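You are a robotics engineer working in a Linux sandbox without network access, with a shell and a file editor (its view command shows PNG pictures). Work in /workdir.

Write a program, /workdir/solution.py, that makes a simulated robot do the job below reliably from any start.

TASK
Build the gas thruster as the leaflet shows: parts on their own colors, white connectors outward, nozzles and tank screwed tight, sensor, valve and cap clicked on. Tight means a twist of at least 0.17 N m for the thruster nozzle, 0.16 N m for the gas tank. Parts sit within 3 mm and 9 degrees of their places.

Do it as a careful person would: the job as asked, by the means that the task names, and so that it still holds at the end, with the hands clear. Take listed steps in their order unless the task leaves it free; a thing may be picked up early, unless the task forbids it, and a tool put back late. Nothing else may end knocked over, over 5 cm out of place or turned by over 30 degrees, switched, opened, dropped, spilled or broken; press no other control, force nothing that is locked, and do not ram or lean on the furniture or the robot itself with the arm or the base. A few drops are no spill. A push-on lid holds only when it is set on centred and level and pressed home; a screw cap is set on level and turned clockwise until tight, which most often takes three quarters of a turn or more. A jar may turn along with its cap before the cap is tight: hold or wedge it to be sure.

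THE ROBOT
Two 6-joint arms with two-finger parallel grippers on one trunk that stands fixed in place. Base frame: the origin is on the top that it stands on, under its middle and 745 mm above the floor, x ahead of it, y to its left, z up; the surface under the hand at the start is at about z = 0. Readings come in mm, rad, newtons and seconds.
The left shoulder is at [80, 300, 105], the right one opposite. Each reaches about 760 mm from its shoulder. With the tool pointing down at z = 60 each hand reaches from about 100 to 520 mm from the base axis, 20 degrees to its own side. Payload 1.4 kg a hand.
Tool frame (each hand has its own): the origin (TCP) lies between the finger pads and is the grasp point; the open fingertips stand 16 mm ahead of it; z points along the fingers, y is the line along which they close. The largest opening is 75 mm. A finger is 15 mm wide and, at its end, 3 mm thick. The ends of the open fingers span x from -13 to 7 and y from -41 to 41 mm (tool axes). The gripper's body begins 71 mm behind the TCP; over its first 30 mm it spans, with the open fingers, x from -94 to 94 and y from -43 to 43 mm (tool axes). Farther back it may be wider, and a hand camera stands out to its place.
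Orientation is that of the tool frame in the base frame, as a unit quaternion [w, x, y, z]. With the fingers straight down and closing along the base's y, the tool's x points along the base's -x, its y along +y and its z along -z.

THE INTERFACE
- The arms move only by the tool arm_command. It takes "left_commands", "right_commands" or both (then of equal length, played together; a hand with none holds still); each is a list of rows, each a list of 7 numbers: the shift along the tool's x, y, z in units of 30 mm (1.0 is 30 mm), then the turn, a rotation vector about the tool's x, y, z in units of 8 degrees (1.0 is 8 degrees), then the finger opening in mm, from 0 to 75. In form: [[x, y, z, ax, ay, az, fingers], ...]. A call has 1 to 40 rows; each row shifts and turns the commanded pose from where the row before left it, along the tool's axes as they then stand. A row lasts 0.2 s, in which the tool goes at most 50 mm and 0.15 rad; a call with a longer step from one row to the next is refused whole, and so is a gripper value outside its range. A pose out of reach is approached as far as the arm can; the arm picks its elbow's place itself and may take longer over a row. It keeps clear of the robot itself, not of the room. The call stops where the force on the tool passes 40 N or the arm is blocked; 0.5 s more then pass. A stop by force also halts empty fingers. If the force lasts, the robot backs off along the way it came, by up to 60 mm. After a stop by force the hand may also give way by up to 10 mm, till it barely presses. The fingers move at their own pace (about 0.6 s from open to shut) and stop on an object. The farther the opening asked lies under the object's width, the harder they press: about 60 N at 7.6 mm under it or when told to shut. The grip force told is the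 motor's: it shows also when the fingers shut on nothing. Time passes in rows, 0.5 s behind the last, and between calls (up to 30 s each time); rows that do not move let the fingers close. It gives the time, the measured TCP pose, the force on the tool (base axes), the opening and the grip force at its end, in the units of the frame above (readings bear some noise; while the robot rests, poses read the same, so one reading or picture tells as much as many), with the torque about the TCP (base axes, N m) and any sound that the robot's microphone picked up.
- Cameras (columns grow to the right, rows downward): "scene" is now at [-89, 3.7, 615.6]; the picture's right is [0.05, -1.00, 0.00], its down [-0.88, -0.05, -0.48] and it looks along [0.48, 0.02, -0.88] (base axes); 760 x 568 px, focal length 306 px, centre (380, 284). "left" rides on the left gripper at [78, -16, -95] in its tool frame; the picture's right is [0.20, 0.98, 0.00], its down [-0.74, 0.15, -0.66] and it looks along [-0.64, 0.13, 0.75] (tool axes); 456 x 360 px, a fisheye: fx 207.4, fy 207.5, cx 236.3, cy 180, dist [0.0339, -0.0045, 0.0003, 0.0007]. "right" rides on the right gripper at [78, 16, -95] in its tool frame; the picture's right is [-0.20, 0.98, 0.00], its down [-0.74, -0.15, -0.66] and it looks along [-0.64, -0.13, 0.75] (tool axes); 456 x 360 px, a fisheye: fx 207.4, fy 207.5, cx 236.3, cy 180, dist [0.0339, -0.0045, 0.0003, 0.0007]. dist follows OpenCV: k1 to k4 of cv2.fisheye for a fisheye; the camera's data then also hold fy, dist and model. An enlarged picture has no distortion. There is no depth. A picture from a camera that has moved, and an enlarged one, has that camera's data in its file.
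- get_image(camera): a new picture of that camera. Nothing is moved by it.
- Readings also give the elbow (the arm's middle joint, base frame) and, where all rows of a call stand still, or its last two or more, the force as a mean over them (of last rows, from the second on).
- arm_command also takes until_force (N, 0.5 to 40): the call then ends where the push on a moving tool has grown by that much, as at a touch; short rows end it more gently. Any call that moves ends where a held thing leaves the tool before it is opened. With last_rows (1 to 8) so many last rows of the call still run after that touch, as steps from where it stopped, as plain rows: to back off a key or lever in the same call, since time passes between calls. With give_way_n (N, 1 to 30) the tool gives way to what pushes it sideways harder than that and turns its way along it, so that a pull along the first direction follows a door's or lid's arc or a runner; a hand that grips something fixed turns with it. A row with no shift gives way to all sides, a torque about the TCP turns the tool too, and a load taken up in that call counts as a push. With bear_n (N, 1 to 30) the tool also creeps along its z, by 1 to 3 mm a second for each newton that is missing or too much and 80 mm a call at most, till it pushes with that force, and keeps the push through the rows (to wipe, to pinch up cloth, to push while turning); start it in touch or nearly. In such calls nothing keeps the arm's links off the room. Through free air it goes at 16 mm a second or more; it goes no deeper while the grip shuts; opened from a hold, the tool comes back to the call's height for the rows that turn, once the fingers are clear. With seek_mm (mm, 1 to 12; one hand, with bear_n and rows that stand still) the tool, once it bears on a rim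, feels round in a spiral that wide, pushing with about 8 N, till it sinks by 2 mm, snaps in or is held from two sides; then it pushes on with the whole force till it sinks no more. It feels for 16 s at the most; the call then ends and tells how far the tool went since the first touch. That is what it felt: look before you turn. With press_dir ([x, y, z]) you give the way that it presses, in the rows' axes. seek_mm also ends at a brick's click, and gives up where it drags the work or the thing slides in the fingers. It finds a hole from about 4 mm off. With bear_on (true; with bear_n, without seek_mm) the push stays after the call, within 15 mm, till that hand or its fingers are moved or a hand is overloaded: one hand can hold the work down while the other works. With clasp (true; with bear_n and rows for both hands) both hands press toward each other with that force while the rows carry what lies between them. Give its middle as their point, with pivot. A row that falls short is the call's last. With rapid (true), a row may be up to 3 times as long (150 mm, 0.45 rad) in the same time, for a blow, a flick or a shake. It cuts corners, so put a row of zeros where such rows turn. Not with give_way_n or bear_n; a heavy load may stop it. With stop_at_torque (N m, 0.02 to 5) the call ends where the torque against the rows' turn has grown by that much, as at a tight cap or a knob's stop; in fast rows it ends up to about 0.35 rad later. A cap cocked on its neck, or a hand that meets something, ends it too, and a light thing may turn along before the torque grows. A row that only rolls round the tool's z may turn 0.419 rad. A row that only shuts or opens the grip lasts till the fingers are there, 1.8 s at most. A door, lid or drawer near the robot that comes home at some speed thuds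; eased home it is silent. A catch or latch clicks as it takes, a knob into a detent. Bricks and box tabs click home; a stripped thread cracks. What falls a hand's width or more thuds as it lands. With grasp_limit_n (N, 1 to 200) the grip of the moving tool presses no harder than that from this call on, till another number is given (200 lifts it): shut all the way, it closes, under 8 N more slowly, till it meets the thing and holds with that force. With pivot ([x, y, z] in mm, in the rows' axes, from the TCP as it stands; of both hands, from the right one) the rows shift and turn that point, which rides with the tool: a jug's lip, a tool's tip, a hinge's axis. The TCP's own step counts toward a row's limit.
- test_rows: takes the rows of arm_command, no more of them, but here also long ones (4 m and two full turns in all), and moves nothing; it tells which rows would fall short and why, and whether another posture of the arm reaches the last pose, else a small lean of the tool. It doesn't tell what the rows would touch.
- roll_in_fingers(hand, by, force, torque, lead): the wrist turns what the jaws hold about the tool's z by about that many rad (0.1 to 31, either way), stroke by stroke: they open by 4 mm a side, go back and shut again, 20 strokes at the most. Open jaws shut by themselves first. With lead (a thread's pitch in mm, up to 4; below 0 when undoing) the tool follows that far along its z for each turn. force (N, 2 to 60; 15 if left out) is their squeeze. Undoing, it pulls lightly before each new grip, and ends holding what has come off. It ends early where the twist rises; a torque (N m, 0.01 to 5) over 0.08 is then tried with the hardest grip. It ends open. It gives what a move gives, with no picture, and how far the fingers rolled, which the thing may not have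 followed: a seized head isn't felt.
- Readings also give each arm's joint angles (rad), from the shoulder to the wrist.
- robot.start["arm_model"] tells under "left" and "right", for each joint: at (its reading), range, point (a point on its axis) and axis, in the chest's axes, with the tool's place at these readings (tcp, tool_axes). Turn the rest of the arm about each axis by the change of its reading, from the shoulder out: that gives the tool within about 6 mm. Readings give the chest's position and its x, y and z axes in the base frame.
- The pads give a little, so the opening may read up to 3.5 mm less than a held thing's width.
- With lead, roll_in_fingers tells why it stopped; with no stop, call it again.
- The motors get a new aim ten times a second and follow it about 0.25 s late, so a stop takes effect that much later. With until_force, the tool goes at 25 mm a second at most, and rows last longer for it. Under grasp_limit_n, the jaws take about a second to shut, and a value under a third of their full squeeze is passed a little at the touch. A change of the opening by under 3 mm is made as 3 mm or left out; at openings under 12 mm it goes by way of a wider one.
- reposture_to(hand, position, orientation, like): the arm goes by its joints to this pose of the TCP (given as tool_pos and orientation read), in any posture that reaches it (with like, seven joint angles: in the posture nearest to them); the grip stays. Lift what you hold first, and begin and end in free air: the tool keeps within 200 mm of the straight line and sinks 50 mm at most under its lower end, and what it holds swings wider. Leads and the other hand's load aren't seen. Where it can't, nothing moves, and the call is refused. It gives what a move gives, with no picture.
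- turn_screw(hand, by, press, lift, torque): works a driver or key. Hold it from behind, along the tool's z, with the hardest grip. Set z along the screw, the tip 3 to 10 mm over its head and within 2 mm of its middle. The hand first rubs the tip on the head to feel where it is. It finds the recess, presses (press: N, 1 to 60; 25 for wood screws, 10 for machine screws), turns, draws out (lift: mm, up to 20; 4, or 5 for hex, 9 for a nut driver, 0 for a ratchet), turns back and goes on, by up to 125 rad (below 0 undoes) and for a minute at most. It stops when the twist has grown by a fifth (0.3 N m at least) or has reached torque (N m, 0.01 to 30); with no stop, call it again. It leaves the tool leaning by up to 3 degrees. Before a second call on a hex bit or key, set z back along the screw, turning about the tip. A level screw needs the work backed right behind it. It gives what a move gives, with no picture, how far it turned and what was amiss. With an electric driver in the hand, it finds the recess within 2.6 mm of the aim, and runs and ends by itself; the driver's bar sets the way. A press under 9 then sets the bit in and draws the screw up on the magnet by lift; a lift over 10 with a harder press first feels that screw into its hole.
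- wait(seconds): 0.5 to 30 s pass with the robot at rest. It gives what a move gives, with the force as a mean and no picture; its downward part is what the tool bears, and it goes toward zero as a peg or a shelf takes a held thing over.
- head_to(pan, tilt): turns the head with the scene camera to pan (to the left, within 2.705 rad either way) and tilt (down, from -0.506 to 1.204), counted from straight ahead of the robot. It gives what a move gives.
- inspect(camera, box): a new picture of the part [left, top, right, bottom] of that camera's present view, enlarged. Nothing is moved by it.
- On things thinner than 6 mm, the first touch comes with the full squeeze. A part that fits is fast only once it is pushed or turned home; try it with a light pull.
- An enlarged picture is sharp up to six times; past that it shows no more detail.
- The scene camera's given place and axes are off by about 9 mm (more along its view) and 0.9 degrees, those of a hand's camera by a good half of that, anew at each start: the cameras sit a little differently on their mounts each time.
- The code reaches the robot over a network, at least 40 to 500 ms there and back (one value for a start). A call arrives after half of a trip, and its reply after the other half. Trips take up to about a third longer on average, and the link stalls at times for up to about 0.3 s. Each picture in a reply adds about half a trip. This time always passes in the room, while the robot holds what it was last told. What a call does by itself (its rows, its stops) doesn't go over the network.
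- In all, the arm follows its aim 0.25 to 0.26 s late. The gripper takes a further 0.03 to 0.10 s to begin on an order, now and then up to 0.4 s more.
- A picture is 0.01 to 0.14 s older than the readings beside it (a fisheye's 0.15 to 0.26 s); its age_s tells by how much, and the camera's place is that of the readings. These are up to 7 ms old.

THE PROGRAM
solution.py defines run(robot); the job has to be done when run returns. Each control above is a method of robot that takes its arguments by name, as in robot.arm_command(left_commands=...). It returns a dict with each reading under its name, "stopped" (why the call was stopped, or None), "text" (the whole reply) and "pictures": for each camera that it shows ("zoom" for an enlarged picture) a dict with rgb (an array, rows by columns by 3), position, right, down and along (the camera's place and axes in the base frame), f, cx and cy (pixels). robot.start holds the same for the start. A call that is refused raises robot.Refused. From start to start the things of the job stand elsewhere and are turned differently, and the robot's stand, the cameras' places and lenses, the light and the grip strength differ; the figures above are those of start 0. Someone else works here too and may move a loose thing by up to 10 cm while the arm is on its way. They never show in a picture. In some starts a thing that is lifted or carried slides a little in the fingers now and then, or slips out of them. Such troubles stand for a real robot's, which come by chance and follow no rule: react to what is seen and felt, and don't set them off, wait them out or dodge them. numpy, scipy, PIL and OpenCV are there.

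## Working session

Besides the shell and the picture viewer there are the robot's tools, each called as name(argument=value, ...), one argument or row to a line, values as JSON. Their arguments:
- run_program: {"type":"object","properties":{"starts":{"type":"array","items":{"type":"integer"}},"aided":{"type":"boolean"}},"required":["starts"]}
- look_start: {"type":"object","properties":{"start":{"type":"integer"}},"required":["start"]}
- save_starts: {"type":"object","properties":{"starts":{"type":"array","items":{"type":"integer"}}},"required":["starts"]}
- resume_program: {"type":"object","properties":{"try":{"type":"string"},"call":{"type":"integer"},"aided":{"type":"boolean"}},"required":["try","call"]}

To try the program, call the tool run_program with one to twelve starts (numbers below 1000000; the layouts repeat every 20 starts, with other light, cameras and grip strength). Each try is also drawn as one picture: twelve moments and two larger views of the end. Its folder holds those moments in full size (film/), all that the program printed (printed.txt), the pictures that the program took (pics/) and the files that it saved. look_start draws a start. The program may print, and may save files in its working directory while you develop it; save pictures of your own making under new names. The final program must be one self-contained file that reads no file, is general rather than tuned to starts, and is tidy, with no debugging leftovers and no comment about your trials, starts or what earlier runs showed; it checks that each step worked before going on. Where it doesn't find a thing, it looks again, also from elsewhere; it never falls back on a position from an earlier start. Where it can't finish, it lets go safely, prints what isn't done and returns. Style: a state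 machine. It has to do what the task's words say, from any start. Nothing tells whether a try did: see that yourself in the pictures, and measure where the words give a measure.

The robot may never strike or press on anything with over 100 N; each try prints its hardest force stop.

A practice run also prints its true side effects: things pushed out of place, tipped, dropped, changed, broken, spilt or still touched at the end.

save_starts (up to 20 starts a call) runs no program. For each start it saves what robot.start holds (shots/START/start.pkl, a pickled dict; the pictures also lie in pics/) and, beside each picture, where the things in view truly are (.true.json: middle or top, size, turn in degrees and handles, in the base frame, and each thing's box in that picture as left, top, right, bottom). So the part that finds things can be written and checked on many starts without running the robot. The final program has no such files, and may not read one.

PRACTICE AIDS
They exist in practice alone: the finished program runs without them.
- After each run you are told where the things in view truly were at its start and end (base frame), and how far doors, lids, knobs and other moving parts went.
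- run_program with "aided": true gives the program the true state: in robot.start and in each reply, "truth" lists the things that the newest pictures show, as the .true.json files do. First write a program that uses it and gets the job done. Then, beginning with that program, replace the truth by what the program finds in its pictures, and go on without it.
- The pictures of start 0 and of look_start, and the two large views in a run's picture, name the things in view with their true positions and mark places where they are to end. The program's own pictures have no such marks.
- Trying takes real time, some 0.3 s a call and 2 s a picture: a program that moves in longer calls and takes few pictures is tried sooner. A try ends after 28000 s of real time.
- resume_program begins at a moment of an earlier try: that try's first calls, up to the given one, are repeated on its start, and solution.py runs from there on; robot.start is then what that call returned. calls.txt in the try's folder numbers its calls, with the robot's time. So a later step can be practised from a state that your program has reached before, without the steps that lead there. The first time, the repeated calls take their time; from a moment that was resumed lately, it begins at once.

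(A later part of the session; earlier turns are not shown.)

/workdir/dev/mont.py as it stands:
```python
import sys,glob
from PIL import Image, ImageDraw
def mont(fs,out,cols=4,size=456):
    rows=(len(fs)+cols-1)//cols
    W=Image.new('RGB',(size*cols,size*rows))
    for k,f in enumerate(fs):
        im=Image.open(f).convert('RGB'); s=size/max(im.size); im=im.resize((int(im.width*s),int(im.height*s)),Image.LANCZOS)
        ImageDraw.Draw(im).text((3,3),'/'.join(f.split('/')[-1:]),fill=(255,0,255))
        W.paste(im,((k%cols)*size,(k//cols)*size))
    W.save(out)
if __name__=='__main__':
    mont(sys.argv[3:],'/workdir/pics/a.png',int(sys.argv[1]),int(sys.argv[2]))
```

```bash
cd /workdir; cut -c1-330 runs/011_start2/log.txt; ls runs/011_start2 | head -80
```

```text
[6 11s]    * inspect {'camera': 'left', 'box': [181, 0, 446, 265]} None {'0.78 times; it has an f, cx and cy of its own': ''}
[6 11s] check left manifold s0.93 n396 moved [ 0.01 -0.05  0.15] local [-0.01  0.04  0.02  0.06  0.03  0.  ]
[8 16s]    * inspect {'camera': 'left', 'box': [44, 31, 249, 237]} None {'0.87 times; it has an f, cx and cy of its own': ''}
[8 16s] check left manifold s0.81 n303 moved [-0.02  0.05 -0.14] local [-0.03  0.13  0.18 -0.03 -0.03  0.  ]
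[10 19s]    * inspect {'camera': 'left', 'box': [56, 64, 218, 225]} None {'1.79 times; it has an f, cx and cy of its own': ''}
[10 19s] check left manifold s0.82 n283 moved [-0.01 -0.03  0.16] local [ 0.42  0.39  0.18  0.09  0.03 -0.  ]
[12 23s]    * inspect {'camera': 'left', 'box': [59, 0, 276, 216]} None {'0.92 times; it has an f, cx and cy of its own': ''}
[12 23s] check left manifold s0.94 n403 moved [-0.03 -0.08  0.24] local [ 0.05 -0.09  0.18 -0.23 -0.12 -0.09]
[14 26s]    * inspect {'camera': 'left', 'box': [37, 0, 271, 234]} None {'0.87 times; it has an f, cx and cy of its own': ''}
[14 26s] check left manifold s0.89 n377 moved [ 0.02 -0.02 -0.05] local [ 0.13 -0.25 -0.17 -0.18 -0.13 -0.01]
[16 30s]    * inspect {'camera': 'left', 'box': [237, 20, 412, 195]} None {'1.50 times; it has an f, cx and cy of its own': ''}
[16 30s] check left manifold s0.86 n354 moved [ 0.01 -0.   -0.05] local [ 0.1  -0.29  0.2  -0.09 -0.   -0.14]
[18 36s]    * inspect {'camera': 'left', 'box': [197, 18, 401, 222]} None {'1.41 times; it has an f, cx and cy of its own': ''}
[18 36s] check left manifold s0.98 n422 moved [ 0.01  0.   -0.11] local [ 0.36  0.07  0.11 -0.02 -0.05  0.12]
[20 40s]    * inspect {'camera': 'left', 'box': [200, 0, 431, 231]} None {'0.88 times; it has an f, cx and cy of its own': ''}
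[20 40s] check left manifold s0.97 n405 moved [ 0.01 -0.01  0.05] local [-0.09 -0.29 -0.43  0.15  0.   -0.04]
[20 40s] calibrated 8
[20 40s] ==  blue coil 0 180 180 0.0
[22 44s]    * inspect {'camera': 'left', 'box': [192, 102, 268, 178]} None {'5.66 times; it has an f, cx and cy of its own': ''}
[22 44s] check left blue coil s0.90 n115 moved [-0.12 -0.2   0.17] local [ 0.21 -0.04 -0.59 -0.05  0.03  0.51]
[31 58s]    * inspect {'camera': 'left', 'box': [193, 133, 269, 209]} None {'5.84 times; it has an f, cx and cy of its own': ''}
[31 58s] load blue coil s0.71 n72 gap 23.4 at [-0.93 -0.32 20.58] change [-0.93 -0.39 -0.18 -0.15  0.81 -0.7 ]
[33 63s]    * inspect {'camera': 'left', 'box': [161, 95, 363, 298]} None {'1.81 times; it has an f, cx and cy of its own': ''}
[33 63s] check left manifold s0.96 n200 moved [-0.   -0.05 -0.03] local [-0.2  -0.33  0.19  0.02  0.08 -0.16]
[34 63s]    * inspect {'camera': 'left', 'box': [192, 134, 268, 210]} None {'5.85 times; it has an f, cx and cy of its own': ''}
[34 63s] load blue coil s0.76 n76 gap 23.4 at [-1.28 -0.34 22.71] change [-0.35 -0.02  2.13  0.23 -3.65  0.2 ]
[35 66s] slid foot [ 0.28  0.47 34.01] lean [-0.3  0.1] yaw -0.2 F [-0.6, 1.3, -1.1] T [-0.01, -0.01, -0.02] gap 23.4
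[36 67s] settled foot [ 0.18 -0.05 34.73] lean [-0.13  0.07] yaw 0.1 F [0.2, -0.5, -0.9] T [-0.03, 0.02, 0.0] gap 23.4
[37 87s]    * arm_command {'bear_n': 5, 'press_dir': [-0.0652, -0.0298, 0.9974], 'seek_mm': 3} None {'the left tool went since the first touch': [0.0, 0.3, 0.0]}
[37 87s] sought foot [-0.43  0.36 -0.58] lean [-0.07 -0.03] yaw -0.4 F [0.7, -2.4, 7.8] T [0.01, -0.1, 0.01] gap 23.4
[37 87s] 567, -0.003]
right_elbow: [-22.9, -299.9, 348.2]
left joints allow a turn about the tool's z of: [2.094, -2.094]
the left tool went since the first touch: [0.0, 0.3, 0.0]
chest position: [0.2, -0.1, 105.2]
chest axes: [[1.0, 0.0, 0.0], [0.0, 1.0, 0.0], [0.0, 0.0, 1.0]]
head pan, tilt: [0.145, 0.953]
[38 89s]    * arm_command {'bear_n': 6, 'press_dir': [-0.063, -0.0279, 0.9976]} None {}
[38 89s] pressed foot [-0.46 -0.41 -0.66] lean [-0.07 -0.02] yaw 0.0 F [0.5, -1.9, 8.6] T [0.04, -0.08, -0.03] gap 23.4
[39 91s] opened foot [ 0.46 -0.34 -0.46] lean [-0.16 -0.09] yaw -0.1 F [-0.1, -0.2, -0.6] T [0.01, -0.02, 0.0] gap 32.4
[42 95s]    * inspect {'camera': 'left', 'box': [192, 99, 268, 175]} None {'5.63 times; it has an f, cx and cy of its own': ''}
[42 95s] seen 0.9823008849557522 [-0.22  0.95 -0.16  0.21  0.31 -0.5 ] [([136.0, 122.0, 26.0], 114.0, 0, [14.0, 38.0])]
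[42 95s] ==  blue coil 12 180 180 0.0
[44 101s]    * inspect {'camera': 'left', 'box': [194, 102, 270, 178]} None {'5.67 times; it has an f, cx and cy of its own': ''}
[44 101s] check left blue coil s0.84 n107 moved [-0.16 -0.29  0.02] local [-0.1  -0.23  0.04 -0.33  0.54  0.07]
[53 115s]    * inspect {'camera': 'left', 'box': [193, 133, 269, 209]} None {'5.84 times; it has an f, cx and cy of its own': ''}
[53 115s] load blue coil s0.71 n71 gap 23.4 at [ 2.47 -0.47 19.9 ] change [-0.81 -0.42  0.05 -0.21  0.79 -0.15]
[55 122s]    * inspect {'camera': 'left', 'box': [72, 63, 280, 271]} None {'1.58 times; it has an f, cx and cy of its own': ''}
[55 122s] check left manifold s0.90 n328 moved [-0.02 -0.02  0.03] local [-0.1  -0.17  0.17 -0.11 -0.18 -0.01]
[56 122s]    * inspect {'camera': 'left', 'box': [192, 134, 268, 210]} None {'5.85 times; it has an f, cx and cy of its own': ''}
[56 122s] load blue coil s0.57 n55 gap 23.4 at [ 2.27 -0.28 22.06] change [-0.21  0.19  2.15 -0.04 -2.99 -0.46]
[57 125s] slid foot [ 0.23  0.8  33.96] lean [-0.24 -0.13] yaw -0.4 F [-1.4, 1.3, -1.4] T [-0.05, 0.0, -0.01] gap 23.4
[62 132s] settled foot [ 0.08  0.7  34.99] lean [ 0.02 -0.13] yaw -0.1 F [0.7, -0.2, -1.5] T [0.01, -0.02, -0.04] gap 23.4
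[63 152s]    * arm_command {'bear_n': 5, 'press_dir': [0.1534, -0.022, 0.9879], 'seek_mm': 3} None {'the left tool went since the first touch': [0.0, 0.3, 0.1]}
[63 152s] sought foot [-0.87 -0.85 -0.03] lean [1.32 0.53] yaw 0.6 F [-0.2, -0.7, 6.5] T [0.14, 0.12, 0.01] gap 23.4
[63 152s] 567, -0.005]
right_elbow: [-22.9, -299.9, 348.2]
left joints allow a turn about the tool's z of: [1.745, -2.618]
the left tool went since the first touch: [0.0, 0.3, 0.1]
chest position: [0.2, -0.1, 105.2]
chest axes: [[1.0, 0.0, 0.0], [0.0, 1.0, 0.0], [0.0, 0.0, 1.0]]
head pan, tilt: [0.145, 0.953]
[64 154s]    * arm_command {'bear_n': 6, 'press_dir': [0.1773, -0.0337, 0.9836]} None {}
[64 154s] pressed foot [-1.15 -0.29 -0.11] lean [1.42 0.22] yaw 0.2 F [-0.8, 0.3, 8.8] T [-0.02, 0.1, 0.02] gap 23.4
[65 156s] opened foot [-1.29 -0.34  0.39] lean [1.42 0.21] yaw 0.3 F [-0.6, 0.3, 0.5] T [0.01, -0.02, 0.0] gap 32.4
[68 160s]    * inspect {'camera': 'left', 'box': [195, 85, 271, 161]} None {'5.45 times; it has an f, cx and cy of its own': ''}
[68 160s] seen 0.9900990099009901 [ 0.31 -0.32  0.12 -0.06  0.22 -0.46] [([217.0, 158.0, 26.0], 114.0, 0, [14.0, 38.0])]
[68 160s] ==  green coil 0 0 0 0.0
[70 164s]    * inspect {'camera': 'left', 'box': [193, 100, 269, 176]} None {'5.64 times; it has an f, cx and cy of its own': ''}
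[70 164s] check left green coil s0.92 n109 moved [0.3  0.22 0.  ] local [ 0.04 -0.23 -0.8   0.41 -0.19  0.02]
[79 177s]    * inspect {'camera': 'left', 'box': [193, 134, 269, 210]} None {'5.85 times; it has an f, cx and cy of its own': ''}
[79 177s] load green coil s0.79 n72 gap 23.4 at [-0.97 -0.28 19.24] change [-1.39 -0.21 -0.05 -0.27 -0.68 -0.08]
[81 182s]    * inspect {'camera': 'left', 'box': [175, 0, 442, 267]} None {'0.78 times; it has an f, cx and cy of its own': ''}
[81 182s] check left manifold s0.92 n476 moved [-0.03 -0.06 -0.  ] local [-0.1  -0.1   0.42 -0.06  0.04 -0.08]
[82 182s]    * inspect {'camera': 'left', 'box': [192, 135, 268, 211]} None {'5.85 times; it has an f, cx and cy of its own': ''}
[82 182s] load green coil s0.77 n70 gap 23.4 at [-1.   -0.2  19.26] change [-0.03  0.08  0.02 -0.02  0.03 -0.05]
[83 186s] slid foot [-0.88  0.59 34.46] lean [ 0.13 -0.18] yaw 0.4 F [-1.3, 5.0, -0.9] T [0.07, 0.03, 0.03] gap 23.4
[88 193s] settled foot [-0.54  0.89 33.16] lean [ 0.13 -0.18] yaw 0.2 F [0.3, -1.6, 2.4] T [0.09, 0.02, 0.02] gap 23.4
[89 199s]    * arm_command {'bear_n': 5, 'press_dir': [-0.0267, -0.0318, 0.9991], 'seek_mm': 3} stopped in row 5 (left hand): it sank and bears again, or is held from two sides; the commanded pose is now the measured one {'the left tool went since the first touch': [0.1, -0.3, -23.6], 'stopped in row 5 (left hand)': 'it sank and
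[89 199s] sought foot [ 0.18  0.14 -0.42] lean [ 0.07 -0.08] yaw 0.1 F [0.7, -2.0, -0.4] T [0.04, 0.01, 0.03] gap 23.4
[89 199s] ent since the first touch: [0.1, -0.3, -23.6]
chest position: [0.2, -0.1, 105.2]
chest axes: [[1.0, 0.0, 0.0], [0.0, 1.0, 0.0], [0.0, 0.0, 1.0]]
head pan, tilt: [0.145, 0.953]
stopped in row 5 (left hand): it sank and bears again, or is held from two sides; the commanded pose is now the measured one
[90 201s]    * arm_command {'bear_n': 6, 'press_dir': [-0.0248, -0.0302, 0.9992]} None {}
[90 201s] pressed foot [ 0.54  0.11 -1.01] lean [-0.09 -0.05] yaw 0.0 F [1.4, -2.4, 5.6] T [0.03, -0.01, 0.04] gap 23.4
[91 203s] opened foot [ 0.09  0.18 -0.42] lean [ 0.07 -0.08] yaw 0.1 F [-0.6, 0.8, -0.3] T [0.02, -0.01, -0.01] gap 32.4
[94 207s]    * inspect {'camera': 'left', 'box': [192, 100, 268, 176]} None {'5.64 times; it has an f, cx and cy of its own': ''}
[94 207s] seen 0.9529411764705882 [ 0.4   0.82 -0.73 -0.08 -0.29 -0.29] [([191.0, 1.0, 26.0], -66.0, 0, [14.0, 38.0])]
[94 207s] ==  green coil 0 0 0 0.0
[96 214s]    * inspect {'camera': 'left', 'box': [193, 101, 269, 177]} None {'5.65 times; it has an f, cx and cy of its own': ''}
[96 214s] check left green coil s0.97 n114 moved [ 0.48 -0.25  0.15] local [ 0.2  -0.09 -0.07 -0.2   0.22  0.43]
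[105 227s]    * inspect {'camera': 'left', 'box': [193, 134, 269, 210]} None {'5.85 times; it has an f, cx and cy of its own': ''}
[105 227s] load green coil s0.65 n59 gap 23.4 at [ 0.07 -0.22 20.2 ] change [ 0.18 -0.22  0.03 -0.26  1.19 -0.75]
[107 234s]    * inspect {'camera': 'left', 'box': [43, 0, 329, 286]} None {'0.75 times; it has an f, cx and cy of its own': ''}
[107 234s] check left manifold s0.91 n465 moved [0.03 0.   0.02] local [ 0.48  0.05 -0.08  0.04  0.08  0.03]
[108 234s]    * inspect {'camera': 'left', 'box': [192, 134, 268, 210]} None {'5.85 times; it has an f, cx and cy of its own': ''}
[108 234s] load green coil s0.74 n69 gap 23.4 at [ 0.23 -0.1  21.76] change [ 0.16  0.12  1.56 -0.05 -0.13  0.07]
[109 238s] slid foot [-0.34 -0.35 34.82] lean [ 0.12 -0.05] yaw -0.1 F [-1.1, -0.2, 1.0] T [0.03, 0.0, 0.05] gap 23.4
[114 245s] settled foot [-0.3  -0.29 35.71] lean [-0.01 -0.27] yaw -0.2 F [0.0, 1.8, -0.2] T [-0.01, 0.01, -0.02] gap 23.4
[115 250s]    * arm_command {'bear_n': 5, 'press_dir': [-0.0017, -0.0261, 0.9997], 'seek_mm': 3} stopped in row 5 (left hand): it sank and bears again, or is held from two sides; the commanded pose is now the measured one {'the left tool went since the first touch': [-0.3, -0.5, -23.7], 'stopped in row 5 (left hand)': 'it sank a
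[115 250s] sought foot [ 0.16 -0.46  0.13] lean [ 0.08 -0.22] yaw -0.7 F [0.7, 0.5, 0.2] T [0.05, 0.0, 0.02] gap 23.4
[115 250s] nt since the first touch: [-0.3, -0.5, -23.7]
chest position: [0.2, -0.1, 105.2]
chest axes: [[1.0, 0.0, 0.0], [0.0, 1.0, 0.0], [0.0, 0.0, 1.0]]
head pan, tilt: [0.145, 0.953]
stopped in row 5 (left hand): it sank and bears again, or is held from two sides; the commanded pose is now the measured one
[116 252s]    * arm_command {'bear_n': 6, 'press_dir': [-0.0026, -0.0252, 0.9997]} None {}
[116 252s] pressed foot [ 0.71 -1.44 -0.68] lean [-0.01 -0.28] yaw -0.8 F [2.0, -3.1, 8.2] T [0.1, 0.13, -0.05] gap 23.4
[117 254s] opened foot [ 0.29 -0.71 -0.06] lean [-0.01 -0.28] yaw -0.7 F [-0.3, -0.3, 0.4] T [0.02, 0.04, -0.03] gap 32.4
[120 258s]    * inspect {'camera': 'left', 'box': [194, 95, 270, 171]} None {'5.58 times; it has an f, cx and cy of its own': ''}
[120 258s] seen 0.9512195121951219 [-0.05  0.16 -0.65 -0.3  -0.4  -0.91] [([271.0, 37.0, 26.0], -67.0, 0, [14.0, 38.0])]
[120 258s] ==  cap 0 105 270 0.0
[122 262s]    * inspect {'camera': 'left', 'box': [195, 100, 271, 176]} None {'5.65 times; it has an f, cx and cy of its own': ''}
[122 262s] check left cap s0.87 n61 moved [-0.23  0.29 -0.  ] local [-0.01  0.29  0.36  0.25 -0.13  0.  ]
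[132 277s]    * inspect {'camera': 'left', 'box': [193, 130, 269, 206]} None {'5.84 times; it has an f, cx and cy of its own': ''}
[132 277s] load cap s0.63 n21 gap 16.8 at [ 0.24 -0.4  18.12] change [-0.02 -0.46 -2.63 -0.22 -5.04 -0.  ]
[134 281s]    * inspect {'camera': 'left', 'box': [61, 0, 367, 307]} None {'0.70 times; it has an f, cx and cy of its own': ''}
[134 281s] check left manifold s0.90 n579 moved [-0.01  0.04 -0.  ] local [-0.11  0.03 -0.58  0.06 -0.04 -0.16]
[135 281s]    * inspect {'camera': 'left', 'box': [192, 132, 268, 208]} None {'5.84 times; it has an f, cx and cy of its own': ''}
[135 281s] load cap s0.71 n24 gap 16.8 at [ 0.65 -0.52 17.46] change [ 0.41 -0.12 -0.65 -0.36 -0.39 -0.  ]
[136 285s] slid foot [ 0.14 -1.04 11.56] lean [-0.14  0.07] yaw -0.3 F [-0.1, 0.6, 0.1] T [0.0, -0.01, -0.02] gap 16.8
[141 292s] settled foot [ 0.28  0.03 11.23] lean [-0.26  0.17] yaw -0.2 F [0.4, 2.1, 1.4] T [-0.03, 0.02, 0.01] gap 16.8
[142 295s]    * arm_command {'bear_n': 5, 'press_dir': [-0.1399, 0.021, 0.9899], 'seek_mm': 3} stopped in row 5 (left hand): it sank and bears again, or is held from two sides; the commanded pose is now the measured one {'the left tool went since the first touch': [1.1, 0.8, -5.1], 'stopped in row 5 (left hand)': 'it sank and be
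[142 295s] sought foot [ 0.88 -2.34  6.05] lean [-0.17  0.75] yaw -0.0 F [-1.1, 0.6, 1.2] T [0.06, -0.04, 0.0] gap 16.8
[143 298s]    * arm_command {'bear_n': 10, 'press_dir': [-0.1492, 0.0165, 0.9887]} None {}
[143 298s] pressed 10 foot [ 0.36 -2.5   3.75] lean [0.03 1.1 ] yaw 0.1 F [-1.3, -1.5, 10.4] T [0.07, 0.18, -0.02] gap 16.8
[144 300s]    * arm_command {'bear_n': 16, 'press_dir': [-0.1541, 0.0111, 0.988]} None {}
[144 300s] pressed 16 foot [ 0.11 -2.85  2.93] lean [0.21 1.68] yaw -0.1 F [-3.0, -1.7, 16.8] T [0.0, 0.3, -0.04] gap 16.8
[145 303s]    * arm_command {'bear_n': 24, 'press_dir': [-0.163, 0.0052, 0.9866]} None {}
[145 303s] pressed 24 foot [ 0.22 -2.35  2.15] lean [0.89 1.83] yaw -0.1 F [-5.6, 0.5, 23.5] T [0.06, 0.36, -0.04] gap 16.8
[146 305s] opened foot [ 1.05 -2.78  5.23] lean [0.52 2.04] yaw -0.4 F [-0.2, -1.1, 1.0] T [0.08, -0.01, -0.04] gap 26.5
[149 309s]    * inspect {'camera': 'left', 'box': [192, 104, 268, 180]} None {'5.67 times; it has an f, cx and cy of its own': ''}
[149 309s] seen 0.37644654532656574 [ 4.54  4.98  7.84  7.09 -2.15  0.  ] [([167.0, 41.0, 25.0], 92.0, 0, [16.0, 35.0])]
[149 309s] ==  valve 0 165 75 0.0
[151 314s]    * inspect {'camera': 'left', 'box': [195, 100, 271, 176]} None {'5.65 times; it has an f, cx and cy of its own': ''}
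[151 314s] check left valve s0.81 n73 moved [0.33 0.06 0.  ] local [ 0.12  0.11  0.19  0.23  0.01 -0.01]
[160 328s]    * inspect {'camera': 'left', 'box': [192, 136, 268, 212]} None {'5.86 times; it has an f, cx and cy of its own': ''}
[160 328s] load valve s0.89 n46 gap 16.8 at [-1.46 -0.33 21.49] change [-0.45 -0.24  0.23 -0.29  0.35  0.  ]
[162 333s]    * inspect {'camera': 'left', 'box': [66, 0, 379, 313]} None {'0.67 times; it has an f, cx and cy of its own': ''}
[162 333s] check left manifold s0.83 n581 moved [ 0.01 -0.05 -0.03] local [-0.2  -0.51  0.12  0.12  0.19 -0.04]
[163 333s]    * inspect {'camera': 'left', 'box': [191, 136, 267, 212]} None {'5.85 times; it has an f, cx and cy of its own': ''}
[163 333s] load valve s0.75 n38 gap 16.8 at [-1.4  -0.22 21.59] change [0.06 0.11 0.1  0.13 0.13 0.  ]
[164 336s] slid foot [ 0.65 -1.23 11.57] lean [-0.07 -0.08] yaw 0.4 F [-1.1, 0.2, 0.4] T [0.03, 0.02, -0.05] gap 16.8
[169 344s] settled foot [-0.75  0.85 10.79] lean [-0.11 -0.18] yaw 0.1 F [4.1, -4.7, 0.6] T [0.11, 0.05, -0.12] gap 16.8
[170 362s]    * arm_command {'bear_n': 5, 'press_dir': [0.0154, -0.0311, 0.9994], 'seek_mm': 3} None {'the left tool went since the first touch': [-0.2, 0.1, -3.6]}
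[170 362s] sought foot [-0.12  0.59  4.22] lean [ 0.57 -0.66] yaw -0.8 F [-0.9, 3.4, 6.1] T [-0.12, -0.06, 0.1] gap 16.8
[171 365s]    * arm_command {'bear_n': 10, 'press_dir': [0.029, -0.026, 0.9992]} None {}
[171 365s] pressed 10 foot [-0.06  0.82  4.03] lean [ 0.32 -0.69] yaw -0.4 F [1.8, 0.8, 11.9] T [0.05, -0.03, -0.05] gap 16.8
[172 367s]    * arm_command {'bear_n': 16, 'press_dir': [0.025, -0.0242, 0.9994]} None {}
[172 367s] pressed 16 foot [0.27 0.67 3.14] lean [ 0.42 -0.73] yaw -0.4 F [2.9, 0.4, 15.8] T [0.14, 0.0, -0.07] gap 16.8
[173 370s]    * arm_command {'bear_n': 24, 'press_dir': [0.027, -0.024, 0.9993]} None {'heard': 'snap'}
[173 370s] pressed 24 foot [ 0.29  0.9  -1.3 ] lean [ 0.28 -1.16] yaw -0.3 F [1.0, 1.7, 22.7] T [0.16, 0.05, 0.02] gap 16.8
[174 372s] opened foot [-0.56 -0.34  0.41] lean [ 0.17 -1.13] yaw -0.2 F [-0.4, -1.1, 0.5] T [0.01, 0.0, 0.01] gap 26.5
[177 376s]    * inspect {'camera': 'left', 'box': [193, 98, 269, 174]} None {'5.61 times; it has an f, cx and cy of its own': ''}
[177 376s] seen 0.7502272919443469 [-0.04  0.53  0.85 -0.32 -0.7  -0.  ] [([249.0, 100.0, 28.0], -156.0, 1, [14.0, 42.0])]
[177 376s] ==  sensor 0 0 0 0.0
[179 380s]    * inspect {'camera': 'left', 'box': [190, 96, 274, 180]} None {'5.08 times; it has an f, cx and cy of its own': ''}
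[179 380s] check left sensor s0.76 n80 moved [0.2 0.1 0. ] local [-0.1  -0.01  0.48  0.    0.11  0.01]
[188 394s]    * inspect {'camera': 'left', 'box': [188, 131, 273, 216]} None {'5.21 times; it has an f, cx and cy of its own': ''}
[188 394s] load sensor s0.94 n47 gap 16.8 at [-1.37 -0.21 23.53] change [-0.46 -0.17 -0.62 -0.18  0.27 -0.  ]
[190 399s]    * inspect {'camera': 'left', 'box': [167, 56, 407, 297]} None {'1.28 times; it has an f, cx and cy of its own': ''}
[190 399s] check left manifold s0.86 n466 moved [-0.01  0.01  0.  ] local [-0.23  0.02 -0.5   0.28 -0.19  0.05]
[191 399s]    * inspect {'camera': 'left', 'box': [187, 132, 272, 217]} None {'5.20 times; it has an f, cx and cy of its own': ''}
[191 399s] load sensor s0.86 n42 gap 16.8 at [-1.3  -0.14 23.48] change [ 0.07  0.08 -0.06  0.01  0.1   0.  ]
[192 402s] slid foot [-1.4   0.33 10.5 ] lean [ 0.37 -0.17] yaw 0.1 F [0.7, -2.3, 0.5] T [0.03, -0.02, 0.0] gap 16.8
[197 410s] settled foot [ 1.49 -0.44 11.74] lean [-0.35 -0.1 ] yaw -0.0 F [0.4, -0.9, -0.8] T [0.02, 0.02, -0.03] gap 16.8
[198 428s]    * arm_command {'bear_n': 5, 'press_dir': [-0.0073, -0.0366, 0.9993], 'seek_mm': 3} None {'the left tool went since the first touch': [0.0, 0.3, -0.1]}
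[198 428s] sought foot [0.8  0.81 1.88] lean [-1.28 -0.15] yaw 0.1 F [-0.9, 0.5, 8.4] T [0.0, -0.02, 0.04] gap 16.8
[199 430s]    * arm_command {'bear_n': 10, 'press_dir': [0.0095, -0.0374, 0.9993]} None {}
[199 430s] pressed 10 foot [0.78 0.86 1.67] lean [-1.09 -0.03] yaw 0.2 F [-1.3, -0.3, 11.3] T [-0.01, 0.06, 0.08] gap 16.8
[200 433s]    * arm_command {'bear_n': 16, 'press_dir': [0.0062, -0.0353, 0.9994]} None {'heard': 'snap'}
[200 433s] pressed 16 foot [0.56 0.64 0.48] lean [-1.09 -0.03] yaw 0.2 F [-0.5, -0.3, 16.0] T [-0.02, 0.03, 0.05] gap 16.8
[201 436s]    * arm_command {'bear_n': 24, 'press_dir': [0.0063, -0.0353, 0.9994]} None {}
[201 436s] pressed 24 foot [0.6  0.51 0.18] lean [-1.09 -0.03] yaw 0.2 F [-0.2, -1.6, 23.0] T [0.07, 0.05, 0.03] gap 16.8
[202 438s] opened foot [-1.27  0.13  1.26] lean [-0.81  0.16] yaw 0.1 F [-0.6, 0.4, 0.0] T [-0.01, 0.0, -0.01] gap 25.7
[205 442s]    * inspect {'camera': 'left', 'box': [189, 95, 271, 178]} None {'5.13 times; it has an f, cx and cy of its own': ''}
[205 442s] seen 0.8460752701242283 [-0.72  1.69  1.    0.11 -0.01 -0.  ] [([149.0, 77.0, 31.0], -66.0, 0, [14.0, 47.0])]
[205 442s] ==  filter 0 255 0 0.0
[207 447s]    * inspect {'camera': 'left', 'box': [190, 90, 279, 179]} None {'4.76 times; it has an f, cx and cy of its own': ''}
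[207 447s] check left filter s0.89 n70 moved [-0.13 -0.03 -0.  ] local [-0.01  0.04 -0.19  0.    0.24 -0.  ]
[214 458s]    * inspect {'camera': 'left', 'box': [187, 119, 274, 206]} None {'5.03 times; it has an f, cx and cy of its own': ''}
[214 458s] load filter s0.88 n28 gap 10.5 at [-0.76 -0.16 35.93] change [-0.41 -0.07 -0.15 -0.11  0.16 -0.  ]
[216 463s]    * inspect {'camera': 'left', 'box': [106, 14, 354, 261]} None {'1.25 times; it has an f, cx and cy of its own': ''}
[216 463s] check left manifold s0.76 n544 moved [-0.05  0.02  0.01] local [-0.66  0.99 -0.25  0.34  0.07  0.02]
[217 463s]    * inspect {'camera': 'left', 'box': [187, 120, 273, 206]} None {'5.10 times; it has an f, cx and cy of its own': ''}
[217 463s] load filter s0.78 n25 gap 10.5 at [-0.68 -0.18 35.91] change [ 0.08 -0.02 -0.02 -0.05  0.09  0.  ]
[218 467s] slid foot [-0.35  1.47 16.13] lean [-0.01 -0.34] yaw -0.2 F [0.2, -0.5, 0.6] T [0.01, 0.01, -0.02] gap 10.5
[223 474s] settled foot [ 1.24  0.67 14.62] lean [-0.33 -0.44] yaw 0.1 F [0.5, -1.2, -0.6] T [-0.03, -0.04, -0.04] gap 10.5
[224 493s]    * arm_command {'bear_n': 5, 'press_dir': [-0.0354, -0.0334, 0.9988], 'seek_mm': 3} None {'the left tool went since the first touch': [0.0, 0.4, 0.0]}
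[224 493s] sought foot [ 1.4  -0.36 -0.39] lean [0.32 0.87] yaw -0.4 F [-2.6, -0.3, 8.2] T [-0.02, -0.05, 0.12] gap 10.5
[225 495s]    * arm_command {'bear_n': 6, 'press_dir': [-0.0099, -0.028, 0.9996]} None {}
[225 495s] pressed 6 foot [ 1.08 -0.21 -0.28] lean [0.5  0.69] yaw -0.2 F [0.2, -2.7, 8.1] T [-0.01, 0.01, -0.01] gap 10.5
[226 498s]    * arm_command {'bear_n': 12, 'press_dir': [-0.0121, -0.0241, 0.9996]} None {}
[226 498s] pressed 12 foot [ 1.11 -0.28 -0.58] lean [0.46 0.8 ] yaw -0.1 F [0.2, -3.0, 12.7] T [-0.03, 0.0, -0.01] gap 10.5
[227 500s] opened foot [0.48 0.12 0.73] lean [0.71 0.76] yaw -0.1 F [-0.5, 0.9, -0.6] T [0.05, 0.04, 0.05] gap 20.7
[230 503s]    * inspect {'camera': 'left', 'box': [189, 91, 273, 175]} None {'5.03 times; it has an f, cx and cy of its own': ''}
[230 503s] seen 0.8125220714954943 [ 0.27 -0.36 -4.17  0.41 -0.44  0.  ] [([203.0, 80.0, 32.0], 38.0, 0, [14.0, 50.0])]
calls.txt
film
film.png
log.txt
o_0006.jpg
o_0008.jpg
o_0010.jpg
o_0012.jpg
o_0014.jpg
o_0016.jpg
o_0018.jpg
o_0020.jpg
o_0022.jpg
o_0031.jpg
o_0033.jpg
o_0034.jpg
o_0042.jpg
o_0044.jpg
o_0053.jpg
o_0055.jpg
o_0056.jpg
o_0068.jpg
o_0070.jpg
o_0079.jpg
o_0081.jpg
o_0082.jpg
o_0094.jpg
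o_0096.jpg
o_0105.jpg
o_0107.jpg
o_0108.jpg
o_0120.jpg
o_0122.jpg
o_0132.jpg
o_0134.jpg
o_0135.jpg
o_0149.jpg
o_0151.jpg
o_0160.jpg
o_0162.jpg
o_0163.jpg
o_0177.jpg
o_0179.jpg
o_0188.jpg
o_0190.jpg
o_0191.jpg
o_0205.jpg
o_0207.jpg
o_0214.jpg
o_0216.jpg
o_0217.jpg
o_0230.jpg
pics
printed.txt
solution.py
```

View /workdir/runs/011_start2/film.png

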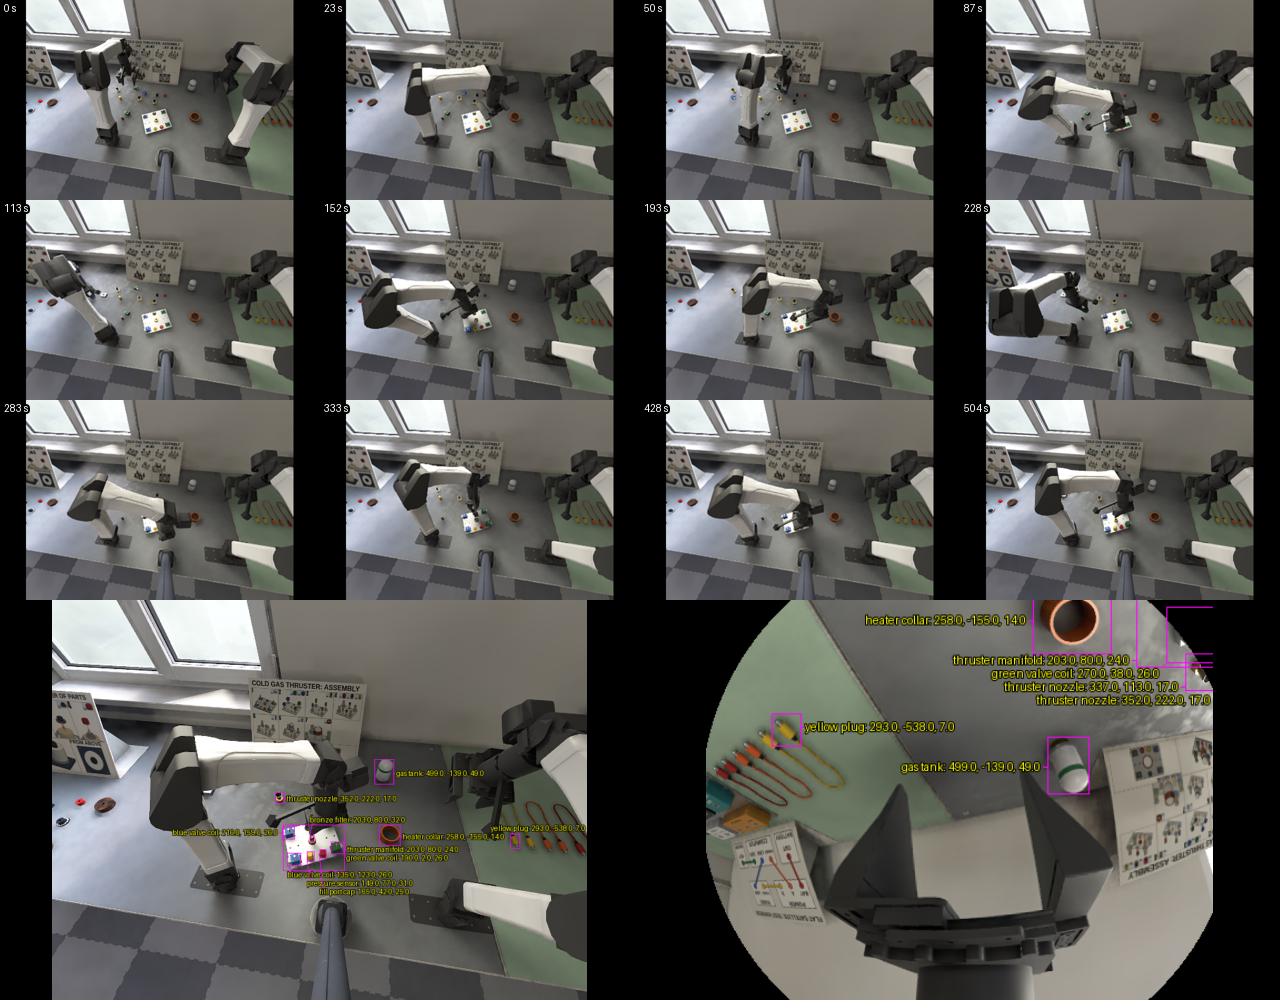

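```bash
cd /workdir; R=runs/011_start2; python3 dev/mont.py 4 400 $R/o_0122.jpg $R/o_0132.jpg $R/o_0135.jpg $R/o_0149.jpg $R/o_0031.jpg $R/o_0034.jpg $R/o_0160.jpg $R/o_0177.jpg $R/o_0188.jpg $R/o_0205.jpg $R/o_0214.jpg $R/o_0230.jpg
```

```text
(no output)
```

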